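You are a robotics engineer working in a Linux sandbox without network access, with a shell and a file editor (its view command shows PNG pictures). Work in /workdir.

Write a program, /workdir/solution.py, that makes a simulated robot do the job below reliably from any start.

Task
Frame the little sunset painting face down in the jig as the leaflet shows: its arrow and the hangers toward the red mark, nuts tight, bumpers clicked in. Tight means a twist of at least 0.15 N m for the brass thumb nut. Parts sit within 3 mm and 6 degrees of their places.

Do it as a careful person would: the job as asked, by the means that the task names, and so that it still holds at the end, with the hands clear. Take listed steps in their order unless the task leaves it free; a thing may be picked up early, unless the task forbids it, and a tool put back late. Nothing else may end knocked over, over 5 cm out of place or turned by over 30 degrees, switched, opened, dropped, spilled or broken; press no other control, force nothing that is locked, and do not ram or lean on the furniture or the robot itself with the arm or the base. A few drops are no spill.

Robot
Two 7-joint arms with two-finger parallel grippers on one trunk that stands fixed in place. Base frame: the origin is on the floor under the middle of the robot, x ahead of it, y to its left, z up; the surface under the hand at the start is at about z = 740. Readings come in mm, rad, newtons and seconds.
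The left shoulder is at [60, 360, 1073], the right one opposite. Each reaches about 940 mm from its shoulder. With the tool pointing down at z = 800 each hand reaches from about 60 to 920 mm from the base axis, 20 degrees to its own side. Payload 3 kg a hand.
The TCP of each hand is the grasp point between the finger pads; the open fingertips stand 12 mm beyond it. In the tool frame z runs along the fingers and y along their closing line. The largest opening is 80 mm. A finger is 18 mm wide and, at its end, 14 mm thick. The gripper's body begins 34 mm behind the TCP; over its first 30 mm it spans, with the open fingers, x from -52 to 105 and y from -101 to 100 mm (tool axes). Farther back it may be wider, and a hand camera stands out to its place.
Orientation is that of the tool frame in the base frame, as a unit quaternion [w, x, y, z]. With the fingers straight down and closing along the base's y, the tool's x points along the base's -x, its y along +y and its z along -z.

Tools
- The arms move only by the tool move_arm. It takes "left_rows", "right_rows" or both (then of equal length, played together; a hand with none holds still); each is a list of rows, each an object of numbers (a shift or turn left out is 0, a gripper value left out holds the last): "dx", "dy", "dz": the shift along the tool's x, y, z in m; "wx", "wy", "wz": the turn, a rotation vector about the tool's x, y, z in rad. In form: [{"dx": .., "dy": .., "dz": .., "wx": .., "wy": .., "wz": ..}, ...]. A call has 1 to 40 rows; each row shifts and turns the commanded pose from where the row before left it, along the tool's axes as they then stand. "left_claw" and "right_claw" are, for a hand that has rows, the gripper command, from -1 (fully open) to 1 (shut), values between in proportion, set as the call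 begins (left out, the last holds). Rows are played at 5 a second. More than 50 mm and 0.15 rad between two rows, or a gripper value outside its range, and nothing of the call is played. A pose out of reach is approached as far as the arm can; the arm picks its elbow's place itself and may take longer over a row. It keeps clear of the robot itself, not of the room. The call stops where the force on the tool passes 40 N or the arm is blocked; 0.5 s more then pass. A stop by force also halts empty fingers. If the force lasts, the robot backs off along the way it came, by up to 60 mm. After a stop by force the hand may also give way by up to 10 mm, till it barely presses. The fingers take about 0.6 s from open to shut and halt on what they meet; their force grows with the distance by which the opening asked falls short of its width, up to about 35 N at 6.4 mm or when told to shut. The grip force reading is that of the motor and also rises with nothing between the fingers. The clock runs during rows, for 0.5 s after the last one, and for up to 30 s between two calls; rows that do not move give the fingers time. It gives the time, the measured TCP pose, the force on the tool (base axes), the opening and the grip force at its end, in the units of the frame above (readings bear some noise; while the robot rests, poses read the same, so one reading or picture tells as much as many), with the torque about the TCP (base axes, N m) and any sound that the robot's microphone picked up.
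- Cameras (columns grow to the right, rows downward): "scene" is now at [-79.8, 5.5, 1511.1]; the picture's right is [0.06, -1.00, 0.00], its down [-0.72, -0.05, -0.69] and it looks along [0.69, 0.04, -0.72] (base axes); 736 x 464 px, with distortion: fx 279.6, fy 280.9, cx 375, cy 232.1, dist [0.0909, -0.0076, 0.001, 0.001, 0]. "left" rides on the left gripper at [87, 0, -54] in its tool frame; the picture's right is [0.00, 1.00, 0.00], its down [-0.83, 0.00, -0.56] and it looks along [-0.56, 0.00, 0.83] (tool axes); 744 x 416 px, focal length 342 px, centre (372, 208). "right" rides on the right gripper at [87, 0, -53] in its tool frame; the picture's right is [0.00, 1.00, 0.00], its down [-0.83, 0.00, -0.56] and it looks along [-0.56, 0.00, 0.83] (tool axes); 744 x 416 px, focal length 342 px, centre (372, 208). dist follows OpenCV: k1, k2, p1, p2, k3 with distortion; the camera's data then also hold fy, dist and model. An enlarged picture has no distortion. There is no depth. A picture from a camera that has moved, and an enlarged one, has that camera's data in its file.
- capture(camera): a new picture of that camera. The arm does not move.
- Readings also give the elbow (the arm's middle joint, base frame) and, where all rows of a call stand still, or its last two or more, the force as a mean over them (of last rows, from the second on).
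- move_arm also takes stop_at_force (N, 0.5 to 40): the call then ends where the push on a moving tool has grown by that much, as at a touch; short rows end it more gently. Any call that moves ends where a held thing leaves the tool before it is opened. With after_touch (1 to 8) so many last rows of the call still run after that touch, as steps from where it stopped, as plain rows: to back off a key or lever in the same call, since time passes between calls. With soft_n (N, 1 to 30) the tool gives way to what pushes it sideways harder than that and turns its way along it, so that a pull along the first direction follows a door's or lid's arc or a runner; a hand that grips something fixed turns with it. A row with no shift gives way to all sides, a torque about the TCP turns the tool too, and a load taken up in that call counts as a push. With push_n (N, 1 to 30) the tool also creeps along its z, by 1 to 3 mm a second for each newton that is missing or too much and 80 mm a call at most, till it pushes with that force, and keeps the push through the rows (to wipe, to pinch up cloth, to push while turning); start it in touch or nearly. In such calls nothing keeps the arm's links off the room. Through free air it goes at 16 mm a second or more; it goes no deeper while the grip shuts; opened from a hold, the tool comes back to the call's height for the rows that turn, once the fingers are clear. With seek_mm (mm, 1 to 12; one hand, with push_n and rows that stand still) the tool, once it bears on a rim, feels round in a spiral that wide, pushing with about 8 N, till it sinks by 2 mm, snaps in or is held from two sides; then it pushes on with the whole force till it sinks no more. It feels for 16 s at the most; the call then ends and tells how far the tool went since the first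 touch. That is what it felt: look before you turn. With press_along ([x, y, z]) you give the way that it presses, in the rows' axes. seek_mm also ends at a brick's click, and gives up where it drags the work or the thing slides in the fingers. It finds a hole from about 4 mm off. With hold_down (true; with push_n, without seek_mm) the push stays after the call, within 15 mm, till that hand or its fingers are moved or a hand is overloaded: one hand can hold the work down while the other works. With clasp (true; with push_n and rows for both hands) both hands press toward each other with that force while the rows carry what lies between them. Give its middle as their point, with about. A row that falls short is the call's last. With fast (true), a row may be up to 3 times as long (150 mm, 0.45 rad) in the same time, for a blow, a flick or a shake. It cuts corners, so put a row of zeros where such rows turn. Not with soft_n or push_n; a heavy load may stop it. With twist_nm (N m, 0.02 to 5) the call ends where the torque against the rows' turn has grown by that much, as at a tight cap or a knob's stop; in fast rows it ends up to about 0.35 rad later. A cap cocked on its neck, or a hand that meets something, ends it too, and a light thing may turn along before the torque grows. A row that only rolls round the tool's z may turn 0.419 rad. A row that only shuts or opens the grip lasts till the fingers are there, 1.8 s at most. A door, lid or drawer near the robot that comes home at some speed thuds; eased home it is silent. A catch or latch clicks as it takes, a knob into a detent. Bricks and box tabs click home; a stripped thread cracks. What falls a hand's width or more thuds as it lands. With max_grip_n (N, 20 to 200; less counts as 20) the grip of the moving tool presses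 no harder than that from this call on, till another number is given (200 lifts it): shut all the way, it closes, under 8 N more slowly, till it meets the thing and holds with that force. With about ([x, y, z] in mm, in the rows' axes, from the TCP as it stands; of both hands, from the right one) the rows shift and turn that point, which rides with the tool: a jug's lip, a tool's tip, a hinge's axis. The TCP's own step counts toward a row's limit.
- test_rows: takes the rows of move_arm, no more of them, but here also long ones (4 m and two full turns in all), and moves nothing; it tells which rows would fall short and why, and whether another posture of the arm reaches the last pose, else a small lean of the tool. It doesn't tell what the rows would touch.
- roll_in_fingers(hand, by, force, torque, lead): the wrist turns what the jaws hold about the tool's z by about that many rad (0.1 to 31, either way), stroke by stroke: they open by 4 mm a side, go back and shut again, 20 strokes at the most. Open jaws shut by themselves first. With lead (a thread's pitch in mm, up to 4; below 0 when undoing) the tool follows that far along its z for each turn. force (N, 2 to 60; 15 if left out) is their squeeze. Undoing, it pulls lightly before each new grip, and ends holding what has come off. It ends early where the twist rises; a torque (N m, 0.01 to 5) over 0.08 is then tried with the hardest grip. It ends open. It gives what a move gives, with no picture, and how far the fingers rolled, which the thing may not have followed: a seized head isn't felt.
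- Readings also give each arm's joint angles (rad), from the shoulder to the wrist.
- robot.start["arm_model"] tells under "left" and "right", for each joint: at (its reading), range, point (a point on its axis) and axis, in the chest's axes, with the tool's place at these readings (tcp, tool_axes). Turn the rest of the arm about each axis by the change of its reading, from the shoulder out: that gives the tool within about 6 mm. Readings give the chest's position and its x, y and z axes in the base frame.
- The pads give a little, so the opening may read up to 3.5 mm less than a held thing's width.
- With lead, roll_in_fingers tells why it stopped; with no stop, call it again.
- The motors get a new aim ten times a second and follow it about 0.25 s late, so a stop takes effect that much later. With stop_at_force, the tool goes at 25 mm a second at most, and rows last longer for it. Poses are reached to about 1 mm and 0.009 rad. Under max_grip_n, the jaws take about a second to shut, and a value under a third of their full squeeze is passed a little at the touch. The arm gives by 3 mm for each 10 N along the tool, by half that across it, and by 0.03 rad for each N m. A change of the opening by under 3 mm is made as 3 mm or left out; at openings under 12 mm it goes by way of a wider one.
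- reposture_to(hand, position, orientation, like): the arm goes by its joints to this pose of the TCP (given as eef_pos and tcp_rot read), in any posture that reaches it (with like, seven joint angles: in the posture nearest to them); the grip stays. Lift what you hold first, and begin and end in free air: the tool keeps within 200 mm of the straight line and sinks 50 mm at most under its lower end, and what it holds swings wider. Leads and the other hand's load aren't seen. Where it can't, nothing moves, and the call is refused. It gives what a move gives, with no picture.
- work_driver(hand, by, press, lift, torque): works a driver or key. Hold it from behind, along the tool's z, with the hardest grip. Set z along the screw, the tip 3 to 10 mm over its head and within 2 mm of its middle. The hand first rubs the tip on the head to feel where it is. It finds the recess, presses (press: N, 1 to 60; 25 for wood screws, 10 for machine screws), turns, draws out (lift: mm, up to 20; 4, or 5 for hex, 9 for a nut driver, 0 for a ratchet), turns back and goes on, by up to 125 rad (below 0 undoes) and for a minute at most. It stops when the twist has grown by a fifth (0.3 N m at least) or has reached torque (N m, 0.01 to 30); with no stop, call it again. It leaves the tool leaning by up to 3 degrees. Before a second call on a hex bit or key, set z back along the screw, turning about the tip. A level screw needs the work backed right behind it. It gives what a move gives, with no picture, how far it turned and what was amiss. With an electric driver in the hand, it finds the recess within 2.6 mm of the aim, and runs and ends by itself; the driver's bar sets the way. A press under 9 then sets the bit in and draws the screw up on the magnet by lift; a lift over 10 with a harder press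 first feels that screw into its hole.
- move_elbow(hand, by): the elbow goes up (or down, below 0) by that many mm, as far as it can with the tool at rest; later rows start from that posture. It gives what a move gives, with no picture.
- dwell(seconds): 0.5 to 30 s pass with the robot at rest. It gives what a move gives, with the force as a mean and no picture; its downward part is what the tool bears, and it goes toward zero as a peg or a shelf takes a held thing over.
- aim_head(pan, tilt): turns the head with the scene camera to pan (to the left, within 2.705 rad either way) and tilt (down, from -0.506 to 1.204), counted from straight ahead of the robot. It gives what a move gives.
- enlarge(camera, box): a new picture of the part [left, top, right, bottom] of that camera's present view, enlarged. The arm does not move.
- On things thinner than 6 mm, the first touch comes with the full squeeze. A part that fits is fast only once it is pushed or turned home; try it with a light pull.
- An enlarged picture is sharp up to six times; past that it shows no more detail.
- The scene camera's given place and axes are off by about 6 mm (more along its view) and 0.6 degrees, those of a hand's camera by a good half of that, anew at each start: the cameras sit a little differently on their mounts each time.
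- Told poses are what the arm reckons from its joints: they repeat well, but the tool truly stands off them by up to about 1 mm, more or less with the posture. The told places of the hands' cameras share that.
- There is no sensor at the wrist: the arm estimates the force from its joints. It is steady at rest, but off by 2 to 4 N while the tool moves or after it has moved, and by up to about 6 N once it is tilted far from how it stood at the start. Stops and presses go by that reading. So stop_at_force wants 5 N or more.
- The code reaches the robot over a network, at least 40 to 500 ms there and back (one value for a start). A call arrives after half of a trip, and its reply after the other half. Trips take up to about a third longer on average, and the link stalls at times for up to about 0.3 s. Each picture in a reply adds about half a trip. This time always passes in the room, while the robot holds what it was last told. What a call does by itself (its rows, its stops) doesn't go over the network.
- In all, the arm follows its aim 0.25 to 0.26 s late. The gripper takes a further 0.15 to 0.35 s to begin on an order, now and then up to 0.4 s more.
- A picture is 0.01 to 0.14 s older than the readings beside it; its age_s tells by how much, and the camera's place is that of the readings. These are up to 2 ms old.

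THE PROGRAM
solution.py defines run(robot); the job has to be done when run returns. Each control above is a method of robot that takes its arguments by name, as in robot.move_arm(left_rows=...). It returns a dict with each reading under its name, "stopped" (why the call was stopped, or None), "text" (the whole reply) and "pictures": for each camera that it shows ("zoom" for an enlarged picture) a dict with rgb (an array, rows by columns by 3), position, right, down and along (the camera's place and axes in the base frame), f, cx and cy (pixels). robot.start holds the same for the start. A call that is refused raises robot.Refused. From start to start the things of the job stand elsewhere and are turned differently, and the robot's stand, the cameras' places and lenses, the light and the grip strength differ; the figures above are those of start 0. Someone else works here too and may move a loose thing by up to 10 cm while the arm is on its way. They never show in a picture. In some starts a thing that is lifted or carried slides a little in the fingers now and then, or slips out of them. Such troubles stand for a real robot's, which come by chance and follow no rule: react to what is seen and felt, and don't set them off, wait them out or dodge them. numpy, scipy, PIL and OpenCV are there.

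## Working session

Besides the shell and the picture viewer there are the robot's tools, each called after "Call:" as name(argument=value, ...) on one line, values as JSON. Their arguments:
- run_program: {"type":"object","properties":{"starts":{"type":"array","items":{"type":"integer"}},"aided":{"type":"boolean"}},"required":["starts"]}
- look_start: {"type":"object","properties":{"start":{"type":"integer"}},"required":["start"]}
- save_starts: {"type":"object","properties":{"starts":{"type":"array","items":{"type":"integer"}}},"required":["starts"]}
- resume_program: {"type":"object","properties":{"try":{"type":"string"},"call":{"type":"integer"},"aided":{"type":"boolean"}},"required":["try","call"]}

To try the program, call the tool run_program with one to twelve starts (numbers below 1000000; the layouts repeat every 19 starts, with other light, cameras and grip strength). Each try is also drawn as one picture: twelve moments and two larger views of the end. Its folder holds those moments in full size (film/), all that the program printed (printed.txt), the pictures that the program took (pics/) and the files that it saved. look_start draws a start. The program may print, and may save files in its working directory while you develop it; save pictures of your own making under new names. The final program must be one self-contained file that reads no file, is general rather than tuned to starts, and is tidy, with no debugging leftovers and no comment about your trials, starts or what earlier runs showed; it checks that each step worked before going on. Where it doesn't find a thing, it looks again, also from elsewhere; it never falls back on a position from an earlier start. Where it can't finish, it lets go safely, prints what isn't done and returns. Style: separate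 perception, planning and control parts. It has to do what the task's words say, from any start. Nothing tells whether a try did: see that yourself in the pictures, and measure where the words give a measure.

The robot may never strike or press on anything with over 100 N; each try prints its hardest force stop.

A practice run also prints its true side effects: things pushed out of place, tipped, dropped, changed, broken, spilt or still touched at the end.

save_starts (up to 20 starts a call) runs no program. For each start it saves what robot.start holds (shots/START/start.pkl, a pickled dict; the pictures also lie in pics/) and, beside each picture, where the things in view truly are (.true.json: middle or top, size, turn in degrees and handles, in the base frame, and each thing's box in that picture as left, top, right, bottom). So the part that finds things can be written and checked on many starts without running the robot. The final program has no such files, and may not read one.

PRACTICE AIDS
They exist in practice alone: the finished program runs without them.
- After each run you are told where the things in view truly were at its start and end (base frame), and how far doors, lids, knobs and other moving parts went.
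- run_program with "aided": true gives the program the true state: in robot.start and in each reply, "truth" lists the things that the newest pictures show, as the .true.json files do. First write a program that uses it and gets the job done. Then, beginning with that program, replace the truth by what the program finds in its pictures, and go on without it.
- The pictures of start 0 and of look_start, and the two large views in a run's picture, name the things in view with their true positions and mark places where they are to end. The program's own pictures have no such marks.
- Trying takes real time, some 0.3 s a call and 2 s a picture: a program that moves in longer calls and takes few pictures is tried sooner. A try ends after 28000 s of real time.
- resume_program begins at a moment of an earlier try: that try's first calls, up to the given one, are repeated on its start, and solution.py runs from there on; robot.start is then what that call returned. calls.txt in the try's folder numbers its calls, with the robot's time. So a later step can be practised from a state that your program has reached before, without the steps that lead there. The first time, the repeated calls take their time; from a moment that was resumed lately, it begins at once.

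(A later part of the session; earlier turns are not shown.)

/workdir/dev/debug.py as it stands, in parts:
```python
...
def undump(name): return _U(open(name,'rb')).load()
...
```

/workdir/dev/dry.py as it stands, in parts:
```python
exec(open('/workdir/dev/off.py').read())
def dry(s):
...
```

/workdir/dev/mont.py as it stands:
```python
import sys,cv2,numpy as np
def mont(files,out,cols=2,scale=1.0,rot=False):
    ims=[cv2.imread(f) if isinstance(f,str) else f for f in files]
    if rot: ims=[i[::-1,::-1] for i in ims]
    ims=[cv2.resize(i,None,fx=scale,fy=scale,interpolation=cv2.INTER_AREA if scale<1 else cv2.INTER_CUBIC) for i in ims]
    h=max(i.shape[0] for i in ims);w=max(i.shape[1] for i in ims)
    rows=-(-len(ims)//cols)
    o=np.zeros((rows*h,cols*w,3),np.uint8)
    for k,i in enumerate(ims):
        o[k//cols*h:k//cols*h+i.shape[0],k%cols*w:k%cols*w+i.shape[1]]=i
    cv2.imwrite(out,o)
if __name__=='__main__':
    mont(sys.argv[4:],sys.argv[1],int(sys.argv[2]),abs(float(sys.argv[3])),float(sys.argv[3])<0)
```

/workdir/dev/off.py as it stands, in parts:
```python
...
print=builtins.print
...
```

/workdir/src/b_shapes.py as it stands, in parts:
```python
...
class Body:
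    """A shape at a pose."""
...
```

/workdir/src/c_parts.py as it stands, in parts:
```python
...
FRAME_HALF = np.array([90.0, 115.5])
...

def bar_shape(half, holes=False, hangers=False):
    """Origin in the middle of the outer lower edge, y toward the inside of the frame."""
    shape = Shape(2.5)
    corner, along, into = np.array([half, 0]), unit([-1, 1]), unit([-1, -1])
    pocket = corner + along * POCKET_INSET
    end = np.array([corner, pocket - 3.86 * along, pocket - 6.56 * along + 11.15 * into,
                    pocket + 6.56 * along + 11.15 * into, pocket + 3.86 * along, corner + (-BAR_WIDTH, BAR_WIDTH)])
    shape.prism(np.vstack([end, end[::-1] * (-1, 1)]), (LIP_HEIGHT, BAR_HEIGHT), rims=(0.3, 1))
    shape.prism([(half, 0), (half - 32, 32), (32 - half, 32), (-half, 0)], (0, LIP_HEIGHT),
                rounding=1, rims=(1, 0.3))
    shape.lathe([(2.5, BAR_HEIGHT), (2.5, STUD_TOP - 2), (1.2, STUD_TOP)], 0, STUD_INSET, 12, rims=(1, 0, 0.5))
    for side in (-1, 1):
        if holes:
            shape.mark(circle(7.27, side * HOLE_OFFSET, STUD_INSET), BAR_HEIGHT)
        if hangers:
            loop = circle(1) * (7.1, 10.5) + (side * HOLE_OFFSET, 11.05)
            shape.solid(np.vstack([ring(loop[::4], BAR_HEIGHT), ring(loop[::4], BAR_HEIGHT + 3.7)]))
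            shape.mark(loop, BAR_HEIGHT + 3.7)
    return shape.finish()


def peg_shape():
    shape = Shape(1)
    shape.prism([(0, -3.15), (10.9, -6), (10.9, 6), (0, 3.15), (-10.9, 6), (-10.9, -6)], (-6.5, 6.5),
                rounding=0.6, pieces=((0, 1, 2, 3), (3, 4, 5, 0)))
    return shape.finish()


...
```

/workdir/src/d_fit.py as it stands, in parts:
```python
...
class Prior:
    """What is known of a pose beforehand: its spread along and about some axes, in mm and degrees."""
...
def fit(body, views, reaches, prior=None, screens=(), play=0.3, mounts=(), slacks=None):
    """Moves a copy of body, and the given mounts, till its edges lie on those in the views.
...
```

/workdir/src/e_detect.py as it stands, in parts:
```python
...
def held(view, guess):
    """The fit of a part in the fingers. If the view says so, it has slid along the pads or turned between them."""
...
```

View /tmp/a.png

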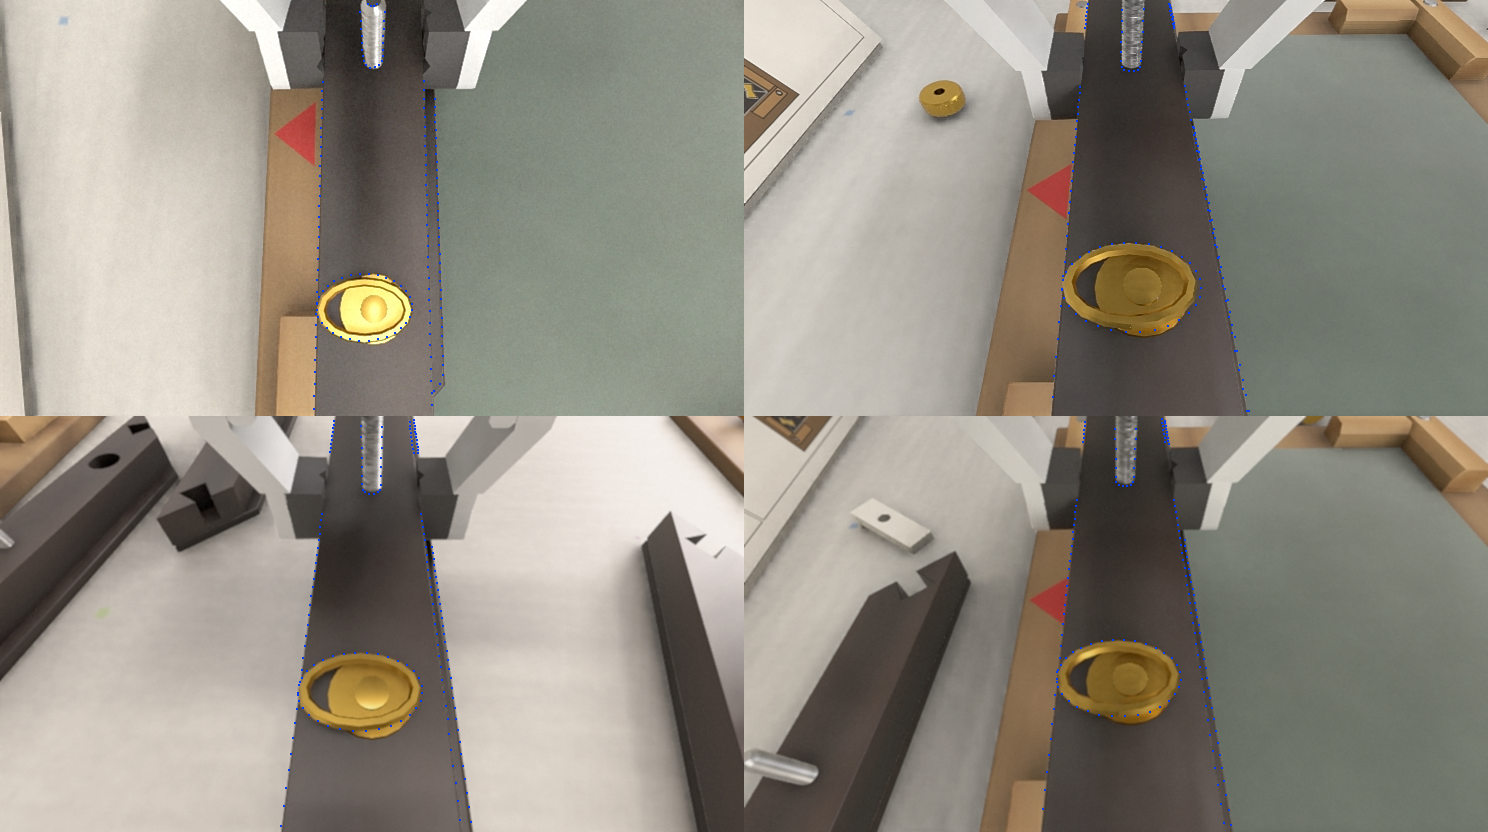

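```bash
cd /workdir; grep -n "pocket_between" src/*.py; grep -n -A12 "> ('nut', 0)" runs/044_start121/log.txt | head -60 | cut -c1-120; grep "skew" runs/044_start121/log.txt; for s in runs/044_*; do echo $s $(grep skew $s/log.txt | sed 's/.*\[//; s/\]//' | awk '{printf "%s ",$NF}'); done; sed -n 128,185p runs/044_start124/log.txt | cut -c1-130
```

```text
src/g_world.py:33:def pocket_between(first, second):
src/g_world.py:96:            return pocket_between(*hosts)[0]
257:[691 d159] nut [429. -83. 753.] left lean 0 w22 -> ('nut', 0)
258-  d160_examine_nut s=0.85 [ 0.3 -0.3 -0.  -0.  -0.   0. ]
259-  d161_examine_nut s=0.91 [-0.4  0.1 -0.  -0.  -0.   0. ]
260-  closed take 19.2
261-  d162_load_nut s=0.96 [ 0.   0.   0.2 -0.   1.3 -0. ]
262-  d163_load_nut s=0.97 [ 0.  0. -0. -0. -0.  0.]
263-  d164_sighted_hanger_bar s=0.65 [-0.2  0.1 -0.   0.  -0.  -1. ]
264-  feel enter True 0.52 -0.7
265-  feel enter True 0.12 -0.4
266-  d165_sighted_hanger_bar s=0.44 [ 0.1  0.2 -0.   0.  -0.  -0.4]
267-  d166_seated_nut s=0.67 [ 0.3 -0.5  3.6 -0.3  2.1  0. ]
268-  d167_seated_nut s=0.87 [-0.3 -0.5 -0.1 -0.1  0.4  0. ]
269-  d168_seated_nut s=0.87 [-0.3 -0.5 -3.1 -0.1  0.4  0. ]
  d127_skew_clip s=0.88 [-0.2 -0.1  0.  -0.   0.  -0.1]
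  d132_skew_clip s=0.91 [ 0.7 -0.5  0.  -0.  -0.  -1.6]
  d146_skew_clip s=0.78 [-0.3  0.1 -0.  -0.   0.   0.5]
  d151_skew_clip s=0.79 [ 0.9 -0.9  0.   0.   0.  -1.2]
  d173_skew_clip s=0.73 [-0.1 -1.5 -0.   0.  -0.   0.4]
  d178_skew_clip s=0.78 [-0.3 -0.4  0.   0.   0.  -4.8]
  d217_skew_clip s=0.90 [-0.6 -1.9 -0.  -0.   0.   0.2]
  d222_skew_clip s=0.87 [-0.2 -1.6  0.  -0.   0.   0.1]
runs/044_start120 -0.6 0.3 -0.8 -1.1 -0.5 -1.2 -1.2 -3.
runs/044_start121 -0.1 -1.6 0.5 -1.2 0.4 -4.8 0.2 0.1
runs/044_start122 -0.1 -0.7 0.3 1.3 -0.2 -0.9 0.3 -0.3
runs/044_start123 1. -0.8 -1. 1.1 0.9 1.8 0.4 0.7
runs/044_start124 -0.7 0.3 -2.9 -1.4 -0.2 -0.3 0.9 -0.6
runs/044_start125 0. 1.3 -1.2 -0.5 -1.4 -1.7 -0.8 -1.1
runs/044_start126 -0.4 -0.2 -0.2 -1.7 -2.4 -3.4 -1.5 -0.8
runs/044_start127 0. -0.4 -0.6 -0.7 -0.8 -2. -0. -1.2
runs/044_start128 -0.8 -1.3 -1.4 0.5 2.7 1.9 -4.8 -0.4 -2.6
runs/044_start129 0.2 0.4 0.7 2.9 -1.7 -1.2 0.7 2.3
runs/044_start130
runs/044_start131 -0.1 0.2 -2.2 -2. -1.4 -0.3 0.3 -0.6
  d078_sight_painting_painting s=0.73 [ 0.3 -0.6  0.1 -0.  -0.   0.4]
  d079_sight_painting_painting s=0.70 [ 0.1  0.4  0.   0.  -0.  -0.3]
  closed hook_painting 16.0
  d080_load_painting s=0.90 [-0.6  2.5  0.   0.   0.2  0.3]
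  d081_hand_over_painting s=0.78 [-2.2  0.   1.8  0.3 -0.4 -0.2]
  d082_hand_over_painting s=0.79 [-0.2 -0.3 -0.2 -0.2  0.3  0.1]
  closed hand_over 19.5
  d083_load_painting s=0.82 [ 0.4 -0.1 -5.4  0.3  0.2 -0.6]
  d084_sighted_hanger_bar s=0.89 [ 0.1  1.4  0.   0.  -0.  -0.3]
  d085_sighted_short_bar s=0.68 [ 0.8 -0.1  0.  -0.   0.   0.1]
  d086_sighted_drilled_bar s=0.00 [0. 0. 0. 0. 0. 0.]
  d087_sighted_short_bar s=0.58 [-2.  -1.6 -0.   0.   0.   0.1]
  feel enter False 6.07 3.5
  wiggle 788.34
  d088_load_painting s=0.55 [-2.2 -0.4 -5.3  0.   0.  -1.4]
  d089_sighted_hanger_bar s=0.87 [ 0.3 -0.4  0.  -0.  -0.  -0. ]
  d090_sighted_short_bar s=0.75 [-0.   0.   0.  -0.   0.   0.1]
  d091_sighted_drilled_bar s=0.00 [0. 0. 0. 0. 0. 0.]
  d092_sighted_short_bar s=0.19 [ 0.2 -0.3 -0.   0.  -0.  -0. ]
  feel enter False 1.07 13.1
  wiggle 787.89
  feel enter False 2.67 11.9
  d093_sighted_hanger_bar s=0.86 [-0.5  0.2  0.  -0.   0.   0.1]
  d094_sighted_short_bar s=0.81 [ 0.1 -0.2 -0.   0.   0.   0.2]
  d095_sighted_drilled_bar s=0.70 [-0.6 -0.5  0.   0.  -0.  -0.1]
  d096_sighted_short_bar s=0.56 [-1.4 -0.1  0.  -0.   0.  -0.2]
  d097_seated_painting s=0.42 [-0.1 -1.   0.3  0.1 -0.9 -1. ]
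[430 d97] ! [675. 104. 764.]
Setback: the painting is not in its place.
cl71 cl72 cl71 cl68 bu87/1.0 nu75 nu74 nu72 nu69 bu60/1.2 bu44/1.1 pa100 | missing {} ['ji', 'le', 'ea', 'ra', 'bo']
[440 d99] painting [676. 102. 772.] left lean 5 w20 -> ('painting', 0)
  d100_examine_painting s=0.73 [ 1.2  0.6  0.6 -0.  -0.   0.1]
  d101_examine_painting s=0.73 [ 0.2  0.1  0.2 -0.  -0.  -0. ]
  closed take 19.5
  d102_load_painting s=0.74 [ 0.6  0.3  0.1 -0.2 -0.1 -0.1]
  d103_load_painting s=0.77 [ 0.1  0.1  0.  -0.  -0.3 -0.1]
  d104_sighted_hanger_bar s=0.00 [0. 0. 0. 0. 0. 0.]
  d105_sighted_short_bar s=0.74 [-0.1 -0.7  0.  -0.  -0.  -0. ]
  d106_sighted_drilled_bar s=0.87 [-0.2  1.6  0.   0.  -0.   0.4]
  d107_sighted_short_bar s=0.79 [ 0.4  0.7  0.  -0.  -0.  -0. ]
  feel enter True 0.02 0.3
  feel enter False 0.92 2.0
  d108_sighted_hanger_bar s=0.84 [ 0.3 -0.5 -0.   0.   0.   0.1]
  d109_sighted_short_bar s=0.84 [-0.4  0.7 -0.   0.  -0.  -0.3]
  d110_sighted_drilled_bar s=0.77 [ 0.1  1.1  0.   0.  -0.  -0. ]
  d111_sighted_short_bar s=0.79 [ 1.3  0.4 -0.   0.   0.   0.3]
  d112_seated_painting s=0.77 [-2.  -0.3  0.  -0.2 -0.2 -0. ]
  height ('painting', 0) 0.03
CHECKPOINT painting call 469 t=981.1 real=2047
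[469 d112] clip [ 540. -213.  749.] left lean 0 w14 -> ('clip', 1)
  d113_examine_clip s=0.91 [ 1.3  1.  -0.   0.   0.2  0.1]
  d114_examine_clip s=0.94 [ 0.6  0.4  0.  -0.1 -0.   0.1]
  closed take 12.8
  d115_load_clip s=0.89 [-0.6  0.2  0.1 -0.   1.4 -1.2]
  d116_load_clip s=0.89 [ 0.  -0.  -0.   0.  -0.1  0.3]
  d117_sighted_short_bar s=0.63 [ 0.5  0.9 -0.   0.   0.   0. ]
  feel enter True -0.22 1.0
  feel enter True 0.48 3.9
```

```bash
cd /workdir; cat > /tmp/t7.py <<'E'
exec(open('/workdir/dev/off.py').read())
src=open('/workdir/src/c_parts.py').read(); a=src.index('def bar_shape'); b=src.index('def peg_shape')
data=[]
for f in sorted(glob.glob('/workdir/runs/04[234]_*/d0[01]*_load_hanger_bar.pkl'))[::4]:
    if '120' in f or '124' in f: continue
    v,bb=undump(f); m=held(v,bb[0]); data.append((v,m.body.pose))
for f in sorted(glob.glob('/workdir/runs/04[234]_*/d0[01]*_seated_hanger_bar.pkl'))[::3]:
    v,bb=undump(f); data.append((v,bb[0].pose))
print(len(data))
for rx,ry,z,x in [(7.1,10.5,3.7,0),(6.9,10.4,4.0,0),(6.8,10.3,4.0,0),(6.8,10.3,4.3,0),(6.9,10.3,4.3,0),(6.9,10.3,4.6,0),(6.7,10.3,4.3,0),(6.9,10.3,3.7,0)]:
    exec(src[a:b].replace('(7.1, 10.5)',f'({rx},{ry})').replace('+ 3.7',f'+ {z}'))
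    sh=bar_shape(FRAME_HALF[1],hangers=True)
    r=[fit(Body(sh,p),[v],(0.7,0.5,0.4),Prior(p,(2,0.2,0.05),(0.1,0.2,0.3),p[:3,:3]),play=0.01) for v,p in data]
    print(rx,ry,z,np.round([np.mean([m.support for m in r]),np.mean([m.support*m.balance for m in r])],3))
E
python3 /tmp/t7.py
```

```text
24
7.1 10.5 3.7 [0.84 0.71]
6.9 10.4 4.0 [0.84 0.7 ]
6.8 10.3 4.0 [0.84 0.69]
6.8 10.3 4.3 [0.84 0.69]
6.9 10.3 4.3 [0.83 0.68]
6.9 10.3 4.6 [0.83 0.67]
6.7 10.3 4.3 [0.84 0.68]
6.9 10.3 3.7 [0.84 0.72]
```

```bash
cd /workdir && ls && ls src dev && wc -l src/* && cat dev/build.sh
```

```text
dev
old
pics
runs
shots
solution.py
src
start0
survey.py
survey.txt
dev:
ba.py
base0.py
build.sh
cal17.pkl
cal4.pkl
collect1.py
collect2.py
debug.py
dry.py
lib.py
lint.py
m.py
m_bar.py
m_fing.py
m_jig.py
m_jig2.py
m_nut.py
m_small.py
measure.py
mont.py
off.py
stock
sub.py
t_small.py
x1.py
x10.py
x11.py
x12.py
x13.py
x14.py
x2.py
x3.py
x4.py
x5.py
x6.py
x7.py
x8.py
x9.py
x_survey.py
xs.py

src:
a_geometry.py
b_shapes.py
c_parts.py
d_fit.py
e_detect.py
f_kinematics.py
g_world.py
h_plan.py
i_arm.py
j_crew.py
k_look.py
l_skills.py
m_job.py
   115 src/a_geometry.py
   202 src/b_shapes.py
   234 src/c_parts.py
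   298 src/d_fit.py
   482 src/e_detect.py
    76 src/f_kinematics.py
   149 src/g_world.py
   433 src/h_plan.py
   196 src/i_arm.py
    71 src/j_crew.py
   199 src/k_look.py
   367 src/l_skills.py
   112 src/m_job.py
  2934 total
#!/bin/bash
# build.sh [extra files]: concatenates src parts (+ dev extras) into solution.py
cd /workdir; cat src/[a-z]_*.py "$@" > solution.py; python3 -c "import ast;ast.parse(open('solution.py').read())"; wc -l solution.py
```

```bash
cd /workdir && cat src/c_parts.py src/d_fit.py
```

```text
# =============================================================================
# The kit and the hand. A part's z points up once it is built in.
# =============================================================================

SIDEWAYS = from_axes(X, Z, -Y)  # lays an outline drawn in x and z out along y
JIG_THICKNESS = 12.0
FRAME_HALF = np.array([90.0, 115.5])
BAR_WIDTH, BAR_HEIGHT, LIP_HEIGHT = 26.0, 21.0, 4.6
STUD_INSET, STUD_TOP, THREAD_PITCH = 12.9, 41.0, 0.8
POCKET_INSET = 21.5  # from the frame's corner along the mitre
HOLE_OFFSET, HOLE_DEPTH = 62.0, 8.0
HANGERS = [(x, STUD_INSET, BAR_HEIGHT + 2) for x in (-HOLE_OFFSET, HOLE_OFFSET)]
PAINTING_HALF, PAINTING_THICKNESS, CROSSBAR = np.array([63.5, 89.0]), 16.0, 20.0
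FINGER_TIP = 12.0


def jig_shape():
    """Origin in the middle of the felt, x toward the red mark."""
    shape = Shape(4)
    shape.prism(rectangle((-120.2, 120.2), (-145.3, 145.3)), (-JIG_THICKNESS, 0), rounding=1, rims=(0.1, 1))
    shape.mark(rectangle((-90.6, 90.6), (-116.2, 116.2)), 0)
    shape.mark([(100, -14.2), (117.2, 0), (100, 14.2)], 0, weight=3)
    for sx, sy in itertools.product((-1, 1), repeat=2):
        for inner, sign, span, pose in ((91.0, sx, (-sy * 71.2, -sy * 133.9), SIDEWAYS),
                                        (116.55, sy, (sx * 50.6, sx * 91), from_axes(Y, Z, X))):
            profile = np.array([(0, 0), (17.5, 0), (17.5, 12.8), (3, 12.8), (0, 8)]) + (inner, 0)
            shape.prism(profile * (sign, 1), sorted(span), pose=pose)
        shape.mark(circle(3.8, sx * 100.5, sy * 126.1, 16), 13.3)
    return shape.finish()


def bar_shape(half, holes=False, hangers=False):
    """Origin in the middle of the outer lower edge, y toward the inside of the frame."""
    shape = Shape(2.5)
    corner, along, into = np.array([half, 0]), unit([-1, 1]), unit([-1, -1])
    pocket = corner + along * POCKET_INSET
    end = np.array([corner, pocket - 3.86 * along, pocket - 6.56 * along + 11.15 * into,
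                    pocket + 6.56 * along + 11.15 * into, pocket + 3.86 * along, corner + (-BAR_WIDTH, BAR_WIDTH)])
    shape.prism(np.vstack([end, end[::-1] * (-1, 1)]), (LIP_HEIGHT, BAR_HEIGHT), rims=(0.3, 1))
    shape.prism([(half, 0), (half - 32, 32), (32 - half, 32), (-half, 0)], (0, LIP_HEIGHT),
                rounding=1, rims=(1, 0.3))
    shape.lathe([(2.5, BAR_HEIGHT), (2.5, STUD_TOP - 2), (1.2, STUD_TOP)], 0, STUD_INSET, 12, rims=(1, 0, 0.5))
    for side in (-1, 1):
        if holes:
            shape.mark(circle(7.27, side * HOLE_OFFSET, STUD_INSET), BAR_HEIGHT)
        if hangers:
            loop = circle(1) * (7.1, 10.5) + (side * HOLE_OFFSET, 11.05)
            shape.solid(np.vstack([ring(loop[::4], BAR_HEIGHT), ring(loop[::4], BAR_HEIGHT + 3.7)]))
            shape.mark(loop, BAR_HEIGHT + 3.7)
    return shape.finish()


def peg_shape():
    shape = Shape(1)
    shape.prism([(0, -3.15), (10.9, -6), (10.9, 6), (0, 3.15), (-10.9, 6), (-10.9, -6)], (-6.5, 6.5),
                rounding=0.6, pieces=((0, 1, 2, 3), (3, 4, 5, 0)))
    return shape.finish()


def clip_shape():
    """Origin under the hole, x toward the long end."""
    shape = Shape(1)
    shape.prism(rectangle((-16.7, 25.3), (-7, 7)), (0, 5.7), rounding=0.4)
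    shape.prism([(-16.7, 0), (-16.7, -5.3), (-14.9, -5.3), (-13.6, -2), (-13.6, 0)], (-7, 7),
                pose=SIDEWAYS, rounding=0.3)
    shape.mark(circle(3, sides=16), 5.7, weight=2)
    shape.mark(circle(3, sides=16), 0, -Z, weight=2)
    return shape.finish()


def nut_shape():
    """Origin under the boss."""
    shape = Shape(1)
    shape.lathe([(9.55, 3.2), (10.9, 4), (10.9, 9.4), (9.75, 11)], rims=(1, 0.3, 0.3, 1))
    shape.lathe([(4.75, 0), (5.35, 0.6), (5.35, 3.2)], sides=24, rims=(1, 0.3, 0.5))
    shape.mark(circle(2.86, sides=16), 11, weight=2)
    shape.mark(circle(3.46, sides=16), 0, -Z, weight=2)
    return shape.finish()


def bumper_shape():
    shape = Shape(1)
    shape.lathe([(6, -8.5), (7, -7.5), (7, 7.5), (6, 8.5)], sides=24, rims=(1, 0.3, 0.3, 1))
    return shape.finish()


def painting_shape():
    """Origin in the middle of the painted face, z toward its back, x along the arrow."""
    shape = Shape(4)
    (x, y), back, canvas = PAINTING_HALF, PAINTING_THICKNESS, 4.0
    shape.prism(rectangle((-x, x), (-y, y)), (0, back), rounding=0.8, rims=(1, 0.3))
    shape.solids.clear()
    shape.solid(box_corners((-x, x), (-y, y), (0, canvas)))
    shape.solid(box_corners((-44.5, 44.5), (-CROSSBAR / 2, CROSSBAR / 2), (0, back)))
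    shape.mark(rectangle((1 - x, x - 1), (1 - y, y - 1)), back)
    shape.mark([(29.5, 0), (8, 7.2), (8, 2), (-28.5, 2), (-28.5, -2), (8, -2), (8, -7.2)], back, weight=2)
    for side in (-1, 1):
        shape.solid(box_corners((side * 44.5, side * x), (-y, y), (0, back)))
        shape.solid(box_corners((-x, x), (side * 70, side * y), (0, back)))
        shape.mark(rectangle((-44.5, 44.5), (side * CROSSBAR / 2, side * 70)), back)
    return shape.finish()


def rack_shape():
    shape = Shape(3)
    shape.prism(rectangle((-60, 60), (-50, 50)), (0, 8), rounding=0.5)
    for side in (-1, 1):
        shape.prism(rectangle((-56, 56), (side * 36.3, side * 46.7)), (8, 32), rounding=0.5, rims=(0.5, 1))
    return shape.finish()


def board_shape():
    shape = Shape(4)
    shape.prism(rectangle((-75, 75), (-125, 125)), (0, 8), rounding=1, rims=(0.3, 1))
    shape.prism(rectangle((38, 60), (-70, 115)), (8, 16), rounding=0.5, rims=(0.5, 1))
    return shape.finish()


def easel_kit_shape():
    """The kit of the next work place: a tray of parts, and a canvas that stands behind it."""
    shape = Shape(4)
    shape.prism(rectangle((-100, 100), (-95, 95)), (0, 8), rounding=0.5, rims=(0.3, 1))
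    shape.prism(rectangle((146, 205), (-66, 54)), (0, 8), rounding=0.5, rims=(0.3, 1))
    shape.prism(rectangle((167.5, 183.5), (-97, 81)), (10, 137), rounding=0.8)
    shape.solid(box_corners((-95, 78), (-84, 95), (0, 36)))
    shape.solid(box_corners((0, 80), (0, 80), (0, 80)))
    return shape.finish()


def leaflet_shape():
    """Origin in the middle of the foot, x up the sheet."""
    shape = Shape(6)
    shape.prism(rectangle((0, 306), (-214.5, 214.5)), (-8, 0), rims=(0, 1))
    for x in (7.5, 96.5, 185, 274):
        shape.edge((x, -205, 0), (x, 205, 0), Z, Z)
    for x, y in ((7.5, -205), (96.5, -102.5), (7.5, 0), (96.5, 102.5), (7.5, 205)):
        shape.edge((x, y, 0), (274, y, 0), Z, Z)
    shape.mark(rectangle((11, 80.5), (-144.5, -60.5)), 0, weight=3)
    return shape.finish()


@functools.lru_cache(maxsize=None)
def finger_shape(opening, margin=0.0):
    """Both fingers in the tool's frame, grown by a margin."""
    shape = Shape(1.5)
    half, tip = 8.4 + margin, 10.5 + margin
    corner = [(half - 2.6 + 2.6 * math.cos(a), tip - 2.6 + 2.6 * math.sin(a)) for a in np.radians([0, 30, 60, 90])]
    pad = [(half, -6.5), *corner, *[(-x, z) for x, z in corner[::-1]], (-half, -6.5)]
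    for side in (-1, 1):
        def span(inner, outer):
            return side * (opening / 2 + np.array([inner - margin, outer + margin]))
        shape.loft([ring(pad, y) for y in sorted(-span(-0.2, 14.5))], pose=SIDEWAYS, smooth=True)
        shape.solid(box_corners((-half + 3, half - 3), span(0, 14), (tip - 1, FINGER_TIP + margin)))
        shape.loft([ring(rectangle((-half - 3.1, half + 3.1), span(22.3, 30.2)), -33),
                    ring(rectangle((-half - 0.35, half + 0.35), span(7.85, 15.5)), -6.5)], rims=(0, 1))
    return shape.finish()


def palm_shape():
    """The gripper's body with camera and wrist, in the tool's frame."""
    shape = Shape(4)
    shape.loft([ring(rectangle((-27, 27), (-101, 101)), -98), ring(rectangle((-22, 22), (-101, 101)), -46),
                ring(rectangle((-15, 15), (-98, 98)), -33)])
    shape.prism(rectangle((-53, -20), (-22, 22)), (-82, -45))
    shape.prism([(20, -82), (85, -82), (105, -67), (85, -45), (67, -58), (20, -70)], (-19, 19), pose=SIDEWAYS)
    shape.prism(circle(50, sides=8), (-240, -98))
    return shape.finish()


JIG, RACK, BOARD, LEAFLET, PALM = jig_shape(), rack_shape(), board_shape(), leaflet_shape(), palm_shape()
EASEL_KIT = easel_kit_shape()
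HANGER_BAR = bar_shape(FRAME_HALF[1], hangers=True)
DRILLED_BAR = bar_shape(FRAME_HALF[1], holes=True)
PLAIN_BAR = bar_shape(FRAME_HALF[1])  # a long bar that is not yet told from the other
SHORT_BAR = bar_shape(FRAME_HALF[0])
PEG, CLIP, NUT, BUMPER, PAINTING = peg_shape(), clip_shape(), nut_shape(), bumper_shape(), painting_shape()
BARS = (HANGER_BAR, DRILLED_BAR, SHORT_BAR)
NAMES = {HANGER_BAR: "hanger bar", DRILLED_BAR: "drilled bar", SHORT_BAR: "short bar", PEG: "peg", CLIP: "clip",
         NUT: "nut", BUMPER: "bumper", PAINTING: "painting", RACK: "rack", BOARD: "board", JIG: "jig",
         LEAFLET: "leaflet", EASEL_KIT: "easel kit"}
KIT = {HANGER_BAR: 1, DRILLED_BAR: 1, SHORT_BAR: 2, PEG: 4, PAINTING: 1, CLIP: 4, NUT: 4, BUMPER: 2}
CAMERA = from_axes(Y, unit([-0.8267, 0, -0.5627]), unit([-0.5627, 0, 0.8267]), (86.6, 0, -54))  # in the tool's frame

# The ways in which a small part can lie: how it is tipped, and the headings that tell it apart.
LIES = {
    PEG: [(tip, range(0, 180, 12)) for tip in (np.eye(4), turn(X, 90), turn(Y, 90))],
    CLIP: [(tip, range(0, 360, 8)) for tip in (turn(Y, 7), turn(X, 180), turn(X, 90), turn(X, -90))],
    NUT: [(np.eye(4), [0]), (turn(X, 180), [0])] + [(turn(Y, a), range(0, 360, 30)) for a in (30, 55, 90)],
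    BUMPER: [(np.eye(4), [0]), (turn(Y, 90), range(0, 180, 15))],
}
ROUND = (NUT, BUMPER)


def stances(shape, side):
    """The directions in a part's frame that point up when it rests on level ground, each with the
    quarter turns that it then lacks to stand upright. Round parts may lie with a given side up."""
    if shape is PEG:
        return [(sign * axis, lack) for sign in (1, -1) for axis, lack in ((Z, 0), (Y, 1), (X, 1))]
    if shape is CLIP:
        return [(turn(Y, 7)[2, :3], 0), (Y, 1), (-Y, 1), (-Z, 2)]
    if shape in ROUND:
        side = unit(side * (1, 1, 0) + (1e-9, 0, 0))
        return [(Z, 0), (side, 1), (-side, 1), (-Z, 2 if shape is NUT else 0)]
    return [(Z, 0), (-Z, 2)]


def stance(body):
    """The nearest stance of a body, the quarter turns that it lacks, and the angle to it."""
    up = body.pose[2, :3]
    nearest, lack = max(stances(body.shape, up), key=lambda pair: pair[0] @ up)
    return nearest, lack, angle_between(nearest, up)


def alike(body, pose):
    """Of the poses in which a body looks the same, the one nearest to a given pose."""
    if body.shape in ROUND:
        axis = body.pose[:3, 2] * (-1 if body.shape is BUMPER and body.pose[:3, 2] @ pose[:3, 2] < 0 else 1)
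        return placed(swing(pose[:3, 2], axis) @ pose, body.pose[:3, 3])
    twins = [np.eye(4)] + [turn(axis, 180) for axis in (X, Y, Z) if body.shape is PEG]
    return min((body.pose @ twin for twin in twins), key=lambda twin: angle_apart(twin, pose))


def set_down(shape, attitude, spot):
    """The body in an attitude with its middle over a spot and its lowest point on it."""
    corners = carry(placed(attitude, (0, 0, 0)), shape.corners)
    middle = attitude[:3, :3] @ shape.middle
    return Body(shape, placed(attitude, np.asarray(spot) - (middle[0], middle[1], corners[:, 2].min())))


def laid_flat(body, ground):
    """The body in its nearest stance on the ground."""
    return set_down(body.shape, body.pose @ swing(stance(body)[0], body.pose[2, :3]), (*body.middle[:2], ground))


# =============================================================================
# Perception: pictures, and fitting shapes to the edges in them.
# =============================================================================

class View:
    """One picture without distortion, with the pose of its camera."""

    def __init__(self, picture, mount, opening):
        self.rgb = picture["rgb"].astype(np.float32)
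        self.image = cv2.GaussianBlur(self.rgb, (0, 0), 0.7)
        self.size = np.array(self.rgb.shape[1::-1])
        self.focal = picture["f"]
        self.centre = np.array([picture["cx"], picture["cy"]]) - 0.5
        left, _, right = np.linalg.svd(np.column_stack([picture["right"], picture["down"], picture["along"]]))
        self.told = from_axes(*(left @ right).T, picture["position"])
        self.mount = mount
        self.opening = opening  # of the fingers, which hide a part of the picture

    @property
    def pose(self):
        return self.told @ self.mount.correction

    @property
    def tool(self):
        return self.told @ self.mount.tool

    @property
    def screens(self):
        return [] if self.opening is None else [Body(finger_shape(round(self.opening), 1.0), self.tool)]

    @property
    def eye(self):
        return self.pose[:3, 3]

    def project(self, points):
        local = carry(inverse(self.pose), points)
        return self.focal * local[..., :2] / np.maximum(local[..., 2:], 1.0) + self.centre

    def rays(self, pixels):
        flat = (np.asarray(pixels, float) - self.centre) / self.focal
        return np.concatenate([flat, np.ones_like(flat[..., :1])], axis=-1) @ self.pose[:3, :3].T

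    def onto(self, pixels, height):
        """Where pixels meet a level plane."""
        rays = self.rays(pixels)
        return self.eye + rays * ((height - self.eye[2]) / np.minimum(rays[..., 2:], -1e-3))

    def scale(self, points):
        """Pixels per mm at points."""
        return self.focal / np.maximum((points - self.eye) @ self.pose[:3, 2], 1.0)

    def shows(self, points, margin=3, screens=()):
        """Which points are in the picture and not behind something."""
        pixels = self.project(points)
        shown = np.all((pixels > margin) & (pixels < self.size - 1 - margin), axis=1)
        shown &= (points - self.eye) @ self.pose[:3, 2] > 20
        for body in (*self.screens, *screens):
            if shown.any():
                shown[shown] = ~body.hides(points[shown], self.eye)
        return shown

    def white(self):
        """The colour of the bright grey things in the picture."""
        pixels = self.image[::4, ::4].reshape(-1, 3)
        grey = pixels[pixels.min(1) > 0.72 * pixels.max(1)]
        if len(grey) < 50:
            return np.full(3, 220.0)
        return np.median(grey[grey.min(1) >= np.percentile(grey.min(1), 80)], axis=0)

    @property
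    def balanced(self):
        return self.image / self.white.astype(np.float32)

    def tints(self, points):
        """The colours at points, as shares of white."""
        return self.colours(self.project(points)) / self.white

    def colours(self, pixels):
        pixels = np.asarray(pixels, np.float32)
        if pixels.size == 0:
            return np.zeros(pixels.shape[:-1] + (3,), np.float32)
        grid = pixels.reshape(len(pixels), -1, 2)
        found = cv2.remap(self.image, grid, None, cv2.INTER_LINEAR, borderMode=cv2.BORDER_REPLICATE)
        return found.reshape(pixels.shape[:-1] + (3,))


class Mount:
    """Where a camera and the tool that carries it truly are, seen from the camera's told pose."""

    def __init__(self):
        self.correction = np.eye(4)
        self.tool = inverse(CAMERA)


class Trace:
    """The edges of a body as one view should show them."""

    def __init__(self, view, body, screens=()):
        self.view, self.body = view, body
        chosen, local, outline = body.shape.visible(carry(inverse(body.pose), view.eye))
        shown = view.shows(carry(body.pose, local), screens=screens)
        self.chosen, self.local, self.outline = chosen[shown], local[shown], outline[shown]
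        self.points = carry(body.pose, self.local)
        self.pixels = view.project(self.points)
        ahead = view.project(self.points + 0.1 * body.shape.tangents[self.chosen] @ body.pose[:3, :3].T)
        self.scale = view.scale(self.points)
        seen_length = np.linalg.norm(ahead - self.pixels, axis=1) / (0.1 * self.scale)
        self.along = unit(ahead - self.pixels)
        self.across = self.along[:, ::-1] * (-1, 1)
        self.weights = body.shape.weights[self.chosen] * np.minimum(1.0, seen_length)

    def search(self, reach_mm):
        """For each sample, the offset in pixels of the likeliest edge, and its contrast."""
        if not len(self.pixels):
            return np.zeros(0), np.zeros(0)
        reach = np.clip(reach_mm * self.scale, 1.5, 45)
        steps = np.arange(-math.ceil(reach.max()) - 2, math.ceil(reach.max()) + 3)
        lines = self.pixels[:, None] + steps[None, :, None] * self.across[:, None]
        width = np.clip(0.4 * self.body.shape.spacing * self.scale, 1.0, 5.0)[:, None] * self.along
        profile = sum(self.view.colours(lines + k * width[:, None]) for k in (-1, -0.5, 0, 0.5, 1)) / 5
        slope = np.linalg.norm(profile[:, 2:] - profile[:, :-2], axis=2)
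        contrast = slope / (profile[:, 1:-1].mean(2) + 25)
        before, here, after = slope[:, :-2], slope[:, 1:-1], slope[:, 2:]
        offsets = steps[2:-2] + 0.5 * (before - after) / np.minimum(before - 2 * here + after, -1e-6)
        peaks = (here >= before) & (here > after) & (np.abs(offsets) <= reach[:, None])
        merit = np.where(peaks, np.sqrt(contrast[:, 1:-1]), 0)
        merit *= np.exp(-0.5 * np.minimum((offsets / reach[:, None]) ** 2, 4) * 1.5)
        best = (np.arange(len(merit)), merit.argmax(1))
        found = merit[best] > 0
        return np.where(found, offsets[best], 0), np.where(found, contrast[:, 1:-1][best], 0)

    def pull(self):
        """How each sample's pixel moves across its edge when its point moves in the base frame."""
        pose = self.view.pose
        flat = (self.pixels - self.view.centre) / self.view.focal
        local = np.c_[self.across, -np.sum(self.across * flat, axis=1)] * self.scale[:, None]
        return local @ pose[:3, :3].T

    def body_slopes(self):
        pull = self.pull() @ self.body.pose[:3, :3]
        return np.c_[pull, np.cross(self.local, pull)]

    def camera_slopes(self):
        pose = self.view.pose
        pull = self.pull() @ pose[:3, :3]
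        return -np.c_[pull, np.cross(carry(inverse(pose), self.points), pull)]

    def trust(self, offsets, contrast, reach_mm):
        """The weight of each found edge in a fit, in 1 / pixels squared."""
        spread = np.maximum(0.45 * reach_mm * self.scale, 0.6)
        firm = np.clip((contrast - 0.02) / 0.12, 0, 1)
        return self.weights * firm / (1 + (offsets / spread) ** 2) / (0.5 + (0.15 * self.scale) ** 2)

    def agreement(self):
        """The length of the edges that show where they should, and of those that should show,
        each spread over the directions across them."""
        offsets, contrast = self.search(0.9)
        near = np.exp(-0.5 * (offsets / np.hypot(0.3 * self.scale, 0.5)) ** 2)
        lengths = self.weights * self.body.shape.spacing * np.where(self.outline, 1.0, 0.6)
        across = unit(self.pull()[:, :2])
        shown = lengths * near * np.clip((contrast - 0.025) / 0.06, 0, 1)
        return [(across.T * weights) @ across for weights in (shown, lengths)]


@dataclass
class Prior:
    """What is known of a pose beforehand: its spread along and about some axes, in mm and degrees."""
    pose: np.ndarray
    along: tuple = (30, 30, 30)
    about: tuple = (30, 30, 30)
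    axes: np.ndarray = field(default_factory=lambda: np.eye(3))

    def terms(self, body):
        """The normal equations that pull a step of the body toward the prior."""
        rotation, middle = body.pose[:3, :3], body.shape.middle
        error = np.r_[body.middle - carry(self.pose, middle),
                      Rotation.from_matrix(rotation @ self.pose[:3, :3].T).as_rotvec()]
        slopes = np.kron(np.eye(2), rotation)
        slopes[:3, 3:] = rotation @ np.cross(np.eye(3), middle).T
        whiten = np.kron(np.eye(2), self.axes.T) / np.r_[self.along, np.radians(self.about)][:, None]
        slopes = whiten @ slopes
        return slopes.T @ slopes, -slopes.T @ whiten @ error


def lying(pose, height=0.3):
    """The prior of a thing that lies on a level surface."""
    return Prior(pose, (50, 50, height), (0.02, 0.02, 60))


@dataclass
class Match:
    """A body fitted to views. support is the share of its edges that show, evidence their length in mm,
    balance how evenly they show in all directions, and supports the share in each view."""
    body: Body
    support: float
    evidence: float
    balance: float
    supports: np.ndarray

    @property
    def merit(self):
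        return self.evidence * self.support ** 2


def fit(body, views, reaches, prior=None, screens=(), play=0.3, mounts=(), slacks=None):
    """Moves a copy of body, and the given mounts, till its edges lie on those in the views.
    Each view has a slack of about play mm, as the arm is not quite where it tells."""
    body, prior = Body(body.shape, body.pose), prior or Prior(body.pose)
    first = 6 + 6 * len(mounts)
    slacks = np.zeros((len(views), 3)) if slacks is None else np.array(slacks)

    def traces():
        return [Trace(view, Body(body.shape, shift(*slack) @ body.pose), screens) for view, slack in zip(views, slacks)]

    for reach in reaches:
        normal = np.diag(np.r_[np.zeros(6), np.tile([1 / 25] * 3 + [1e4] * 3, len(mounts)),
                               np.full(slacks.size, 1 / play ** 2)])
        right = -np.diag(normal) * np.concatenate(
            [np.zeros(6), *(step_of(mount.correction) for mount in mounts), slacks.ravel()])
        normal[:6, :6], right[:6] = prior.terms(body)
        for k, trace in enumerate(traces()):
            offsets, contrast = trace.search(reach)
            slopes = np.zeros((len(offsets), len(right)))
            slopes[:, :6] = trace.body_slopes()
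            slopes[:, first + 3 * k:first + 3 * k + 3] = trace.pull()
            if trace.view.mount in mounts:
                slopes[:, 6 + 6 * mounts.index(trace.view.mount):][:, :6] = trace.camera_slopes()
            weighted = slopes.T * trace.trust(offsets, contrast, reach)
            normal += weighted @ slopes
            right += weighted @ offsets
        step = np.linalg.solve(normal, right)
        body.pose = body.pose @ nudge(step[:6])
        for k, mount in enumerate(mounts):
            mount.correction = mount.correction @ nudge(step[6 + 6 * k:12 + 6 * k])
        slacks += step[first:].reshape(-1, 3)
    tallies = np.array([trace.agreement() for trace in traces()]) + 1e-6 * np.eye(2) * [[[[0]], [[1]]]]
    shown, expected = np.trace(tallies, axis1=2, axis2=3).T
    shares = np.linalg.eigvals(np.linalg.solve(*tallies.sum(0)[::-1])).real
    return Match(body, shown.sum() / expected.sum(), shown.sum(), shares.min() / max(shares.max(), 1e-6),
                 shown / expected)


class EdgeField:
    """How strongly a square of a view shows an edge in each of eight directions."""

    def __init__(self, view, point, radius, density):
        scale = view.scale(point)
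        self.zoom = min(1.0, density / scale)
        self.half = math.ceil(radius * scale * self.zoom) + 2
        self.centre = view.project(point)
        size = 2 * self.half + 1
        source = cv2.GaussianBlur(view.rgb, (0, 0), 0.7 / self.zoom) if self.zoom < 0.9 else view.image
        warp = np.c_[np.eye(2) * self.zoom, self.half - self.zoom * self.centre]
        patch = cv2.warpAffine(source, warp, (size, size), borderMode=cv2.BORDER_REPLICATE)
        dx, dy = (cv2.Sobel(patch, cv2.CV_32F, *order, scale=0.25) for order in ((1, 0), (0, 1)))
        xx, xy, yy = (np.sum(a * b, axis=2) for a, b in ((dx, dx), (dx, dy), (dy, dy)))
        slopes = np.array([np.sqrt(np.maximum(c * c * xx + 2 * c * s * xy + s * s * yy, 0))
                           for c, s in circle(1, sides=16)[:8].tolist()]) / (patch.mean(2) + 25)
        strength = np.clip((slopes - 1.5 * np.roll(slopes, 4, axis=0) - 0.01) / 0.12, 0, 1) ** 0.7
        self.strength = np.array([cv2.GaussianBlur(layer, (0, 0), 0.6) for layer in strength]).ravel()
        self.size = size

    def scores(self, trace, shifts):
        """The mean strength under a trace for each shift of it, in pixels of this field."""
        keep = slice(None, None, 1 + len(trace.pixels) // 160)
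        x, y = np.round((trace.pixels[keep] - self.centre) * self.zoom + self.half).astype(int).T
        layer = np.round(np.arctan2(*trace.across[keep].T[::-1]) * 8 / np.pi).astype(int) % 8
        places = ((layer * self.size + y) * self.size + x)[:, None] + shifts @ (1, self.size)
        weights = trace.weights[keep] * np.where(trace.outline[keep], 1.0, 0.6)
        return weights @ self.strength.take(places, mode="clip") / (weights.sum() + 3)


def slid(view, bodies, reach, screens=(), density=2.0):
    """Slides each body level, by up to reach mm, to where its edges show best. Returns pairs of score and body."""
    point = np.mean([body.middle for body in bodies], axis=0)
    radius = max(1.15 * body.shape.radius + np.linalg.norm(body.middle - point) for body in bodies)
    edges = EdgeField(view, point, radius + reach, density)
    span = math.ceil(reach * view.scale(point) * edges.zoom)
    shifts = np.argwhere(np.hypot(*np.mgrid[-span:span + 1, -span:span + 1]) <= span) - span
    found = []
    for body in bodies:
        trace = Trace(view, body, screens)
        scores = edges.scores(trace, shifts)
        middle = body.middle
        offset = view.onto(view.project(middle) + shifts[scores.argmax()] / edges.zoom, middle[2]) - middle
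        found.append((scores.max(), Body(body.shape, shift(*offset) @ body.pose)))
    return found


def best_first(pairs):
    return sorted(pairs, key=lambda pair: -pair[0])


def hunt(view, bodies, reach, screens=(), density=2.0):
    return best_first(slid(view, bodies, reach, screens, density))
```

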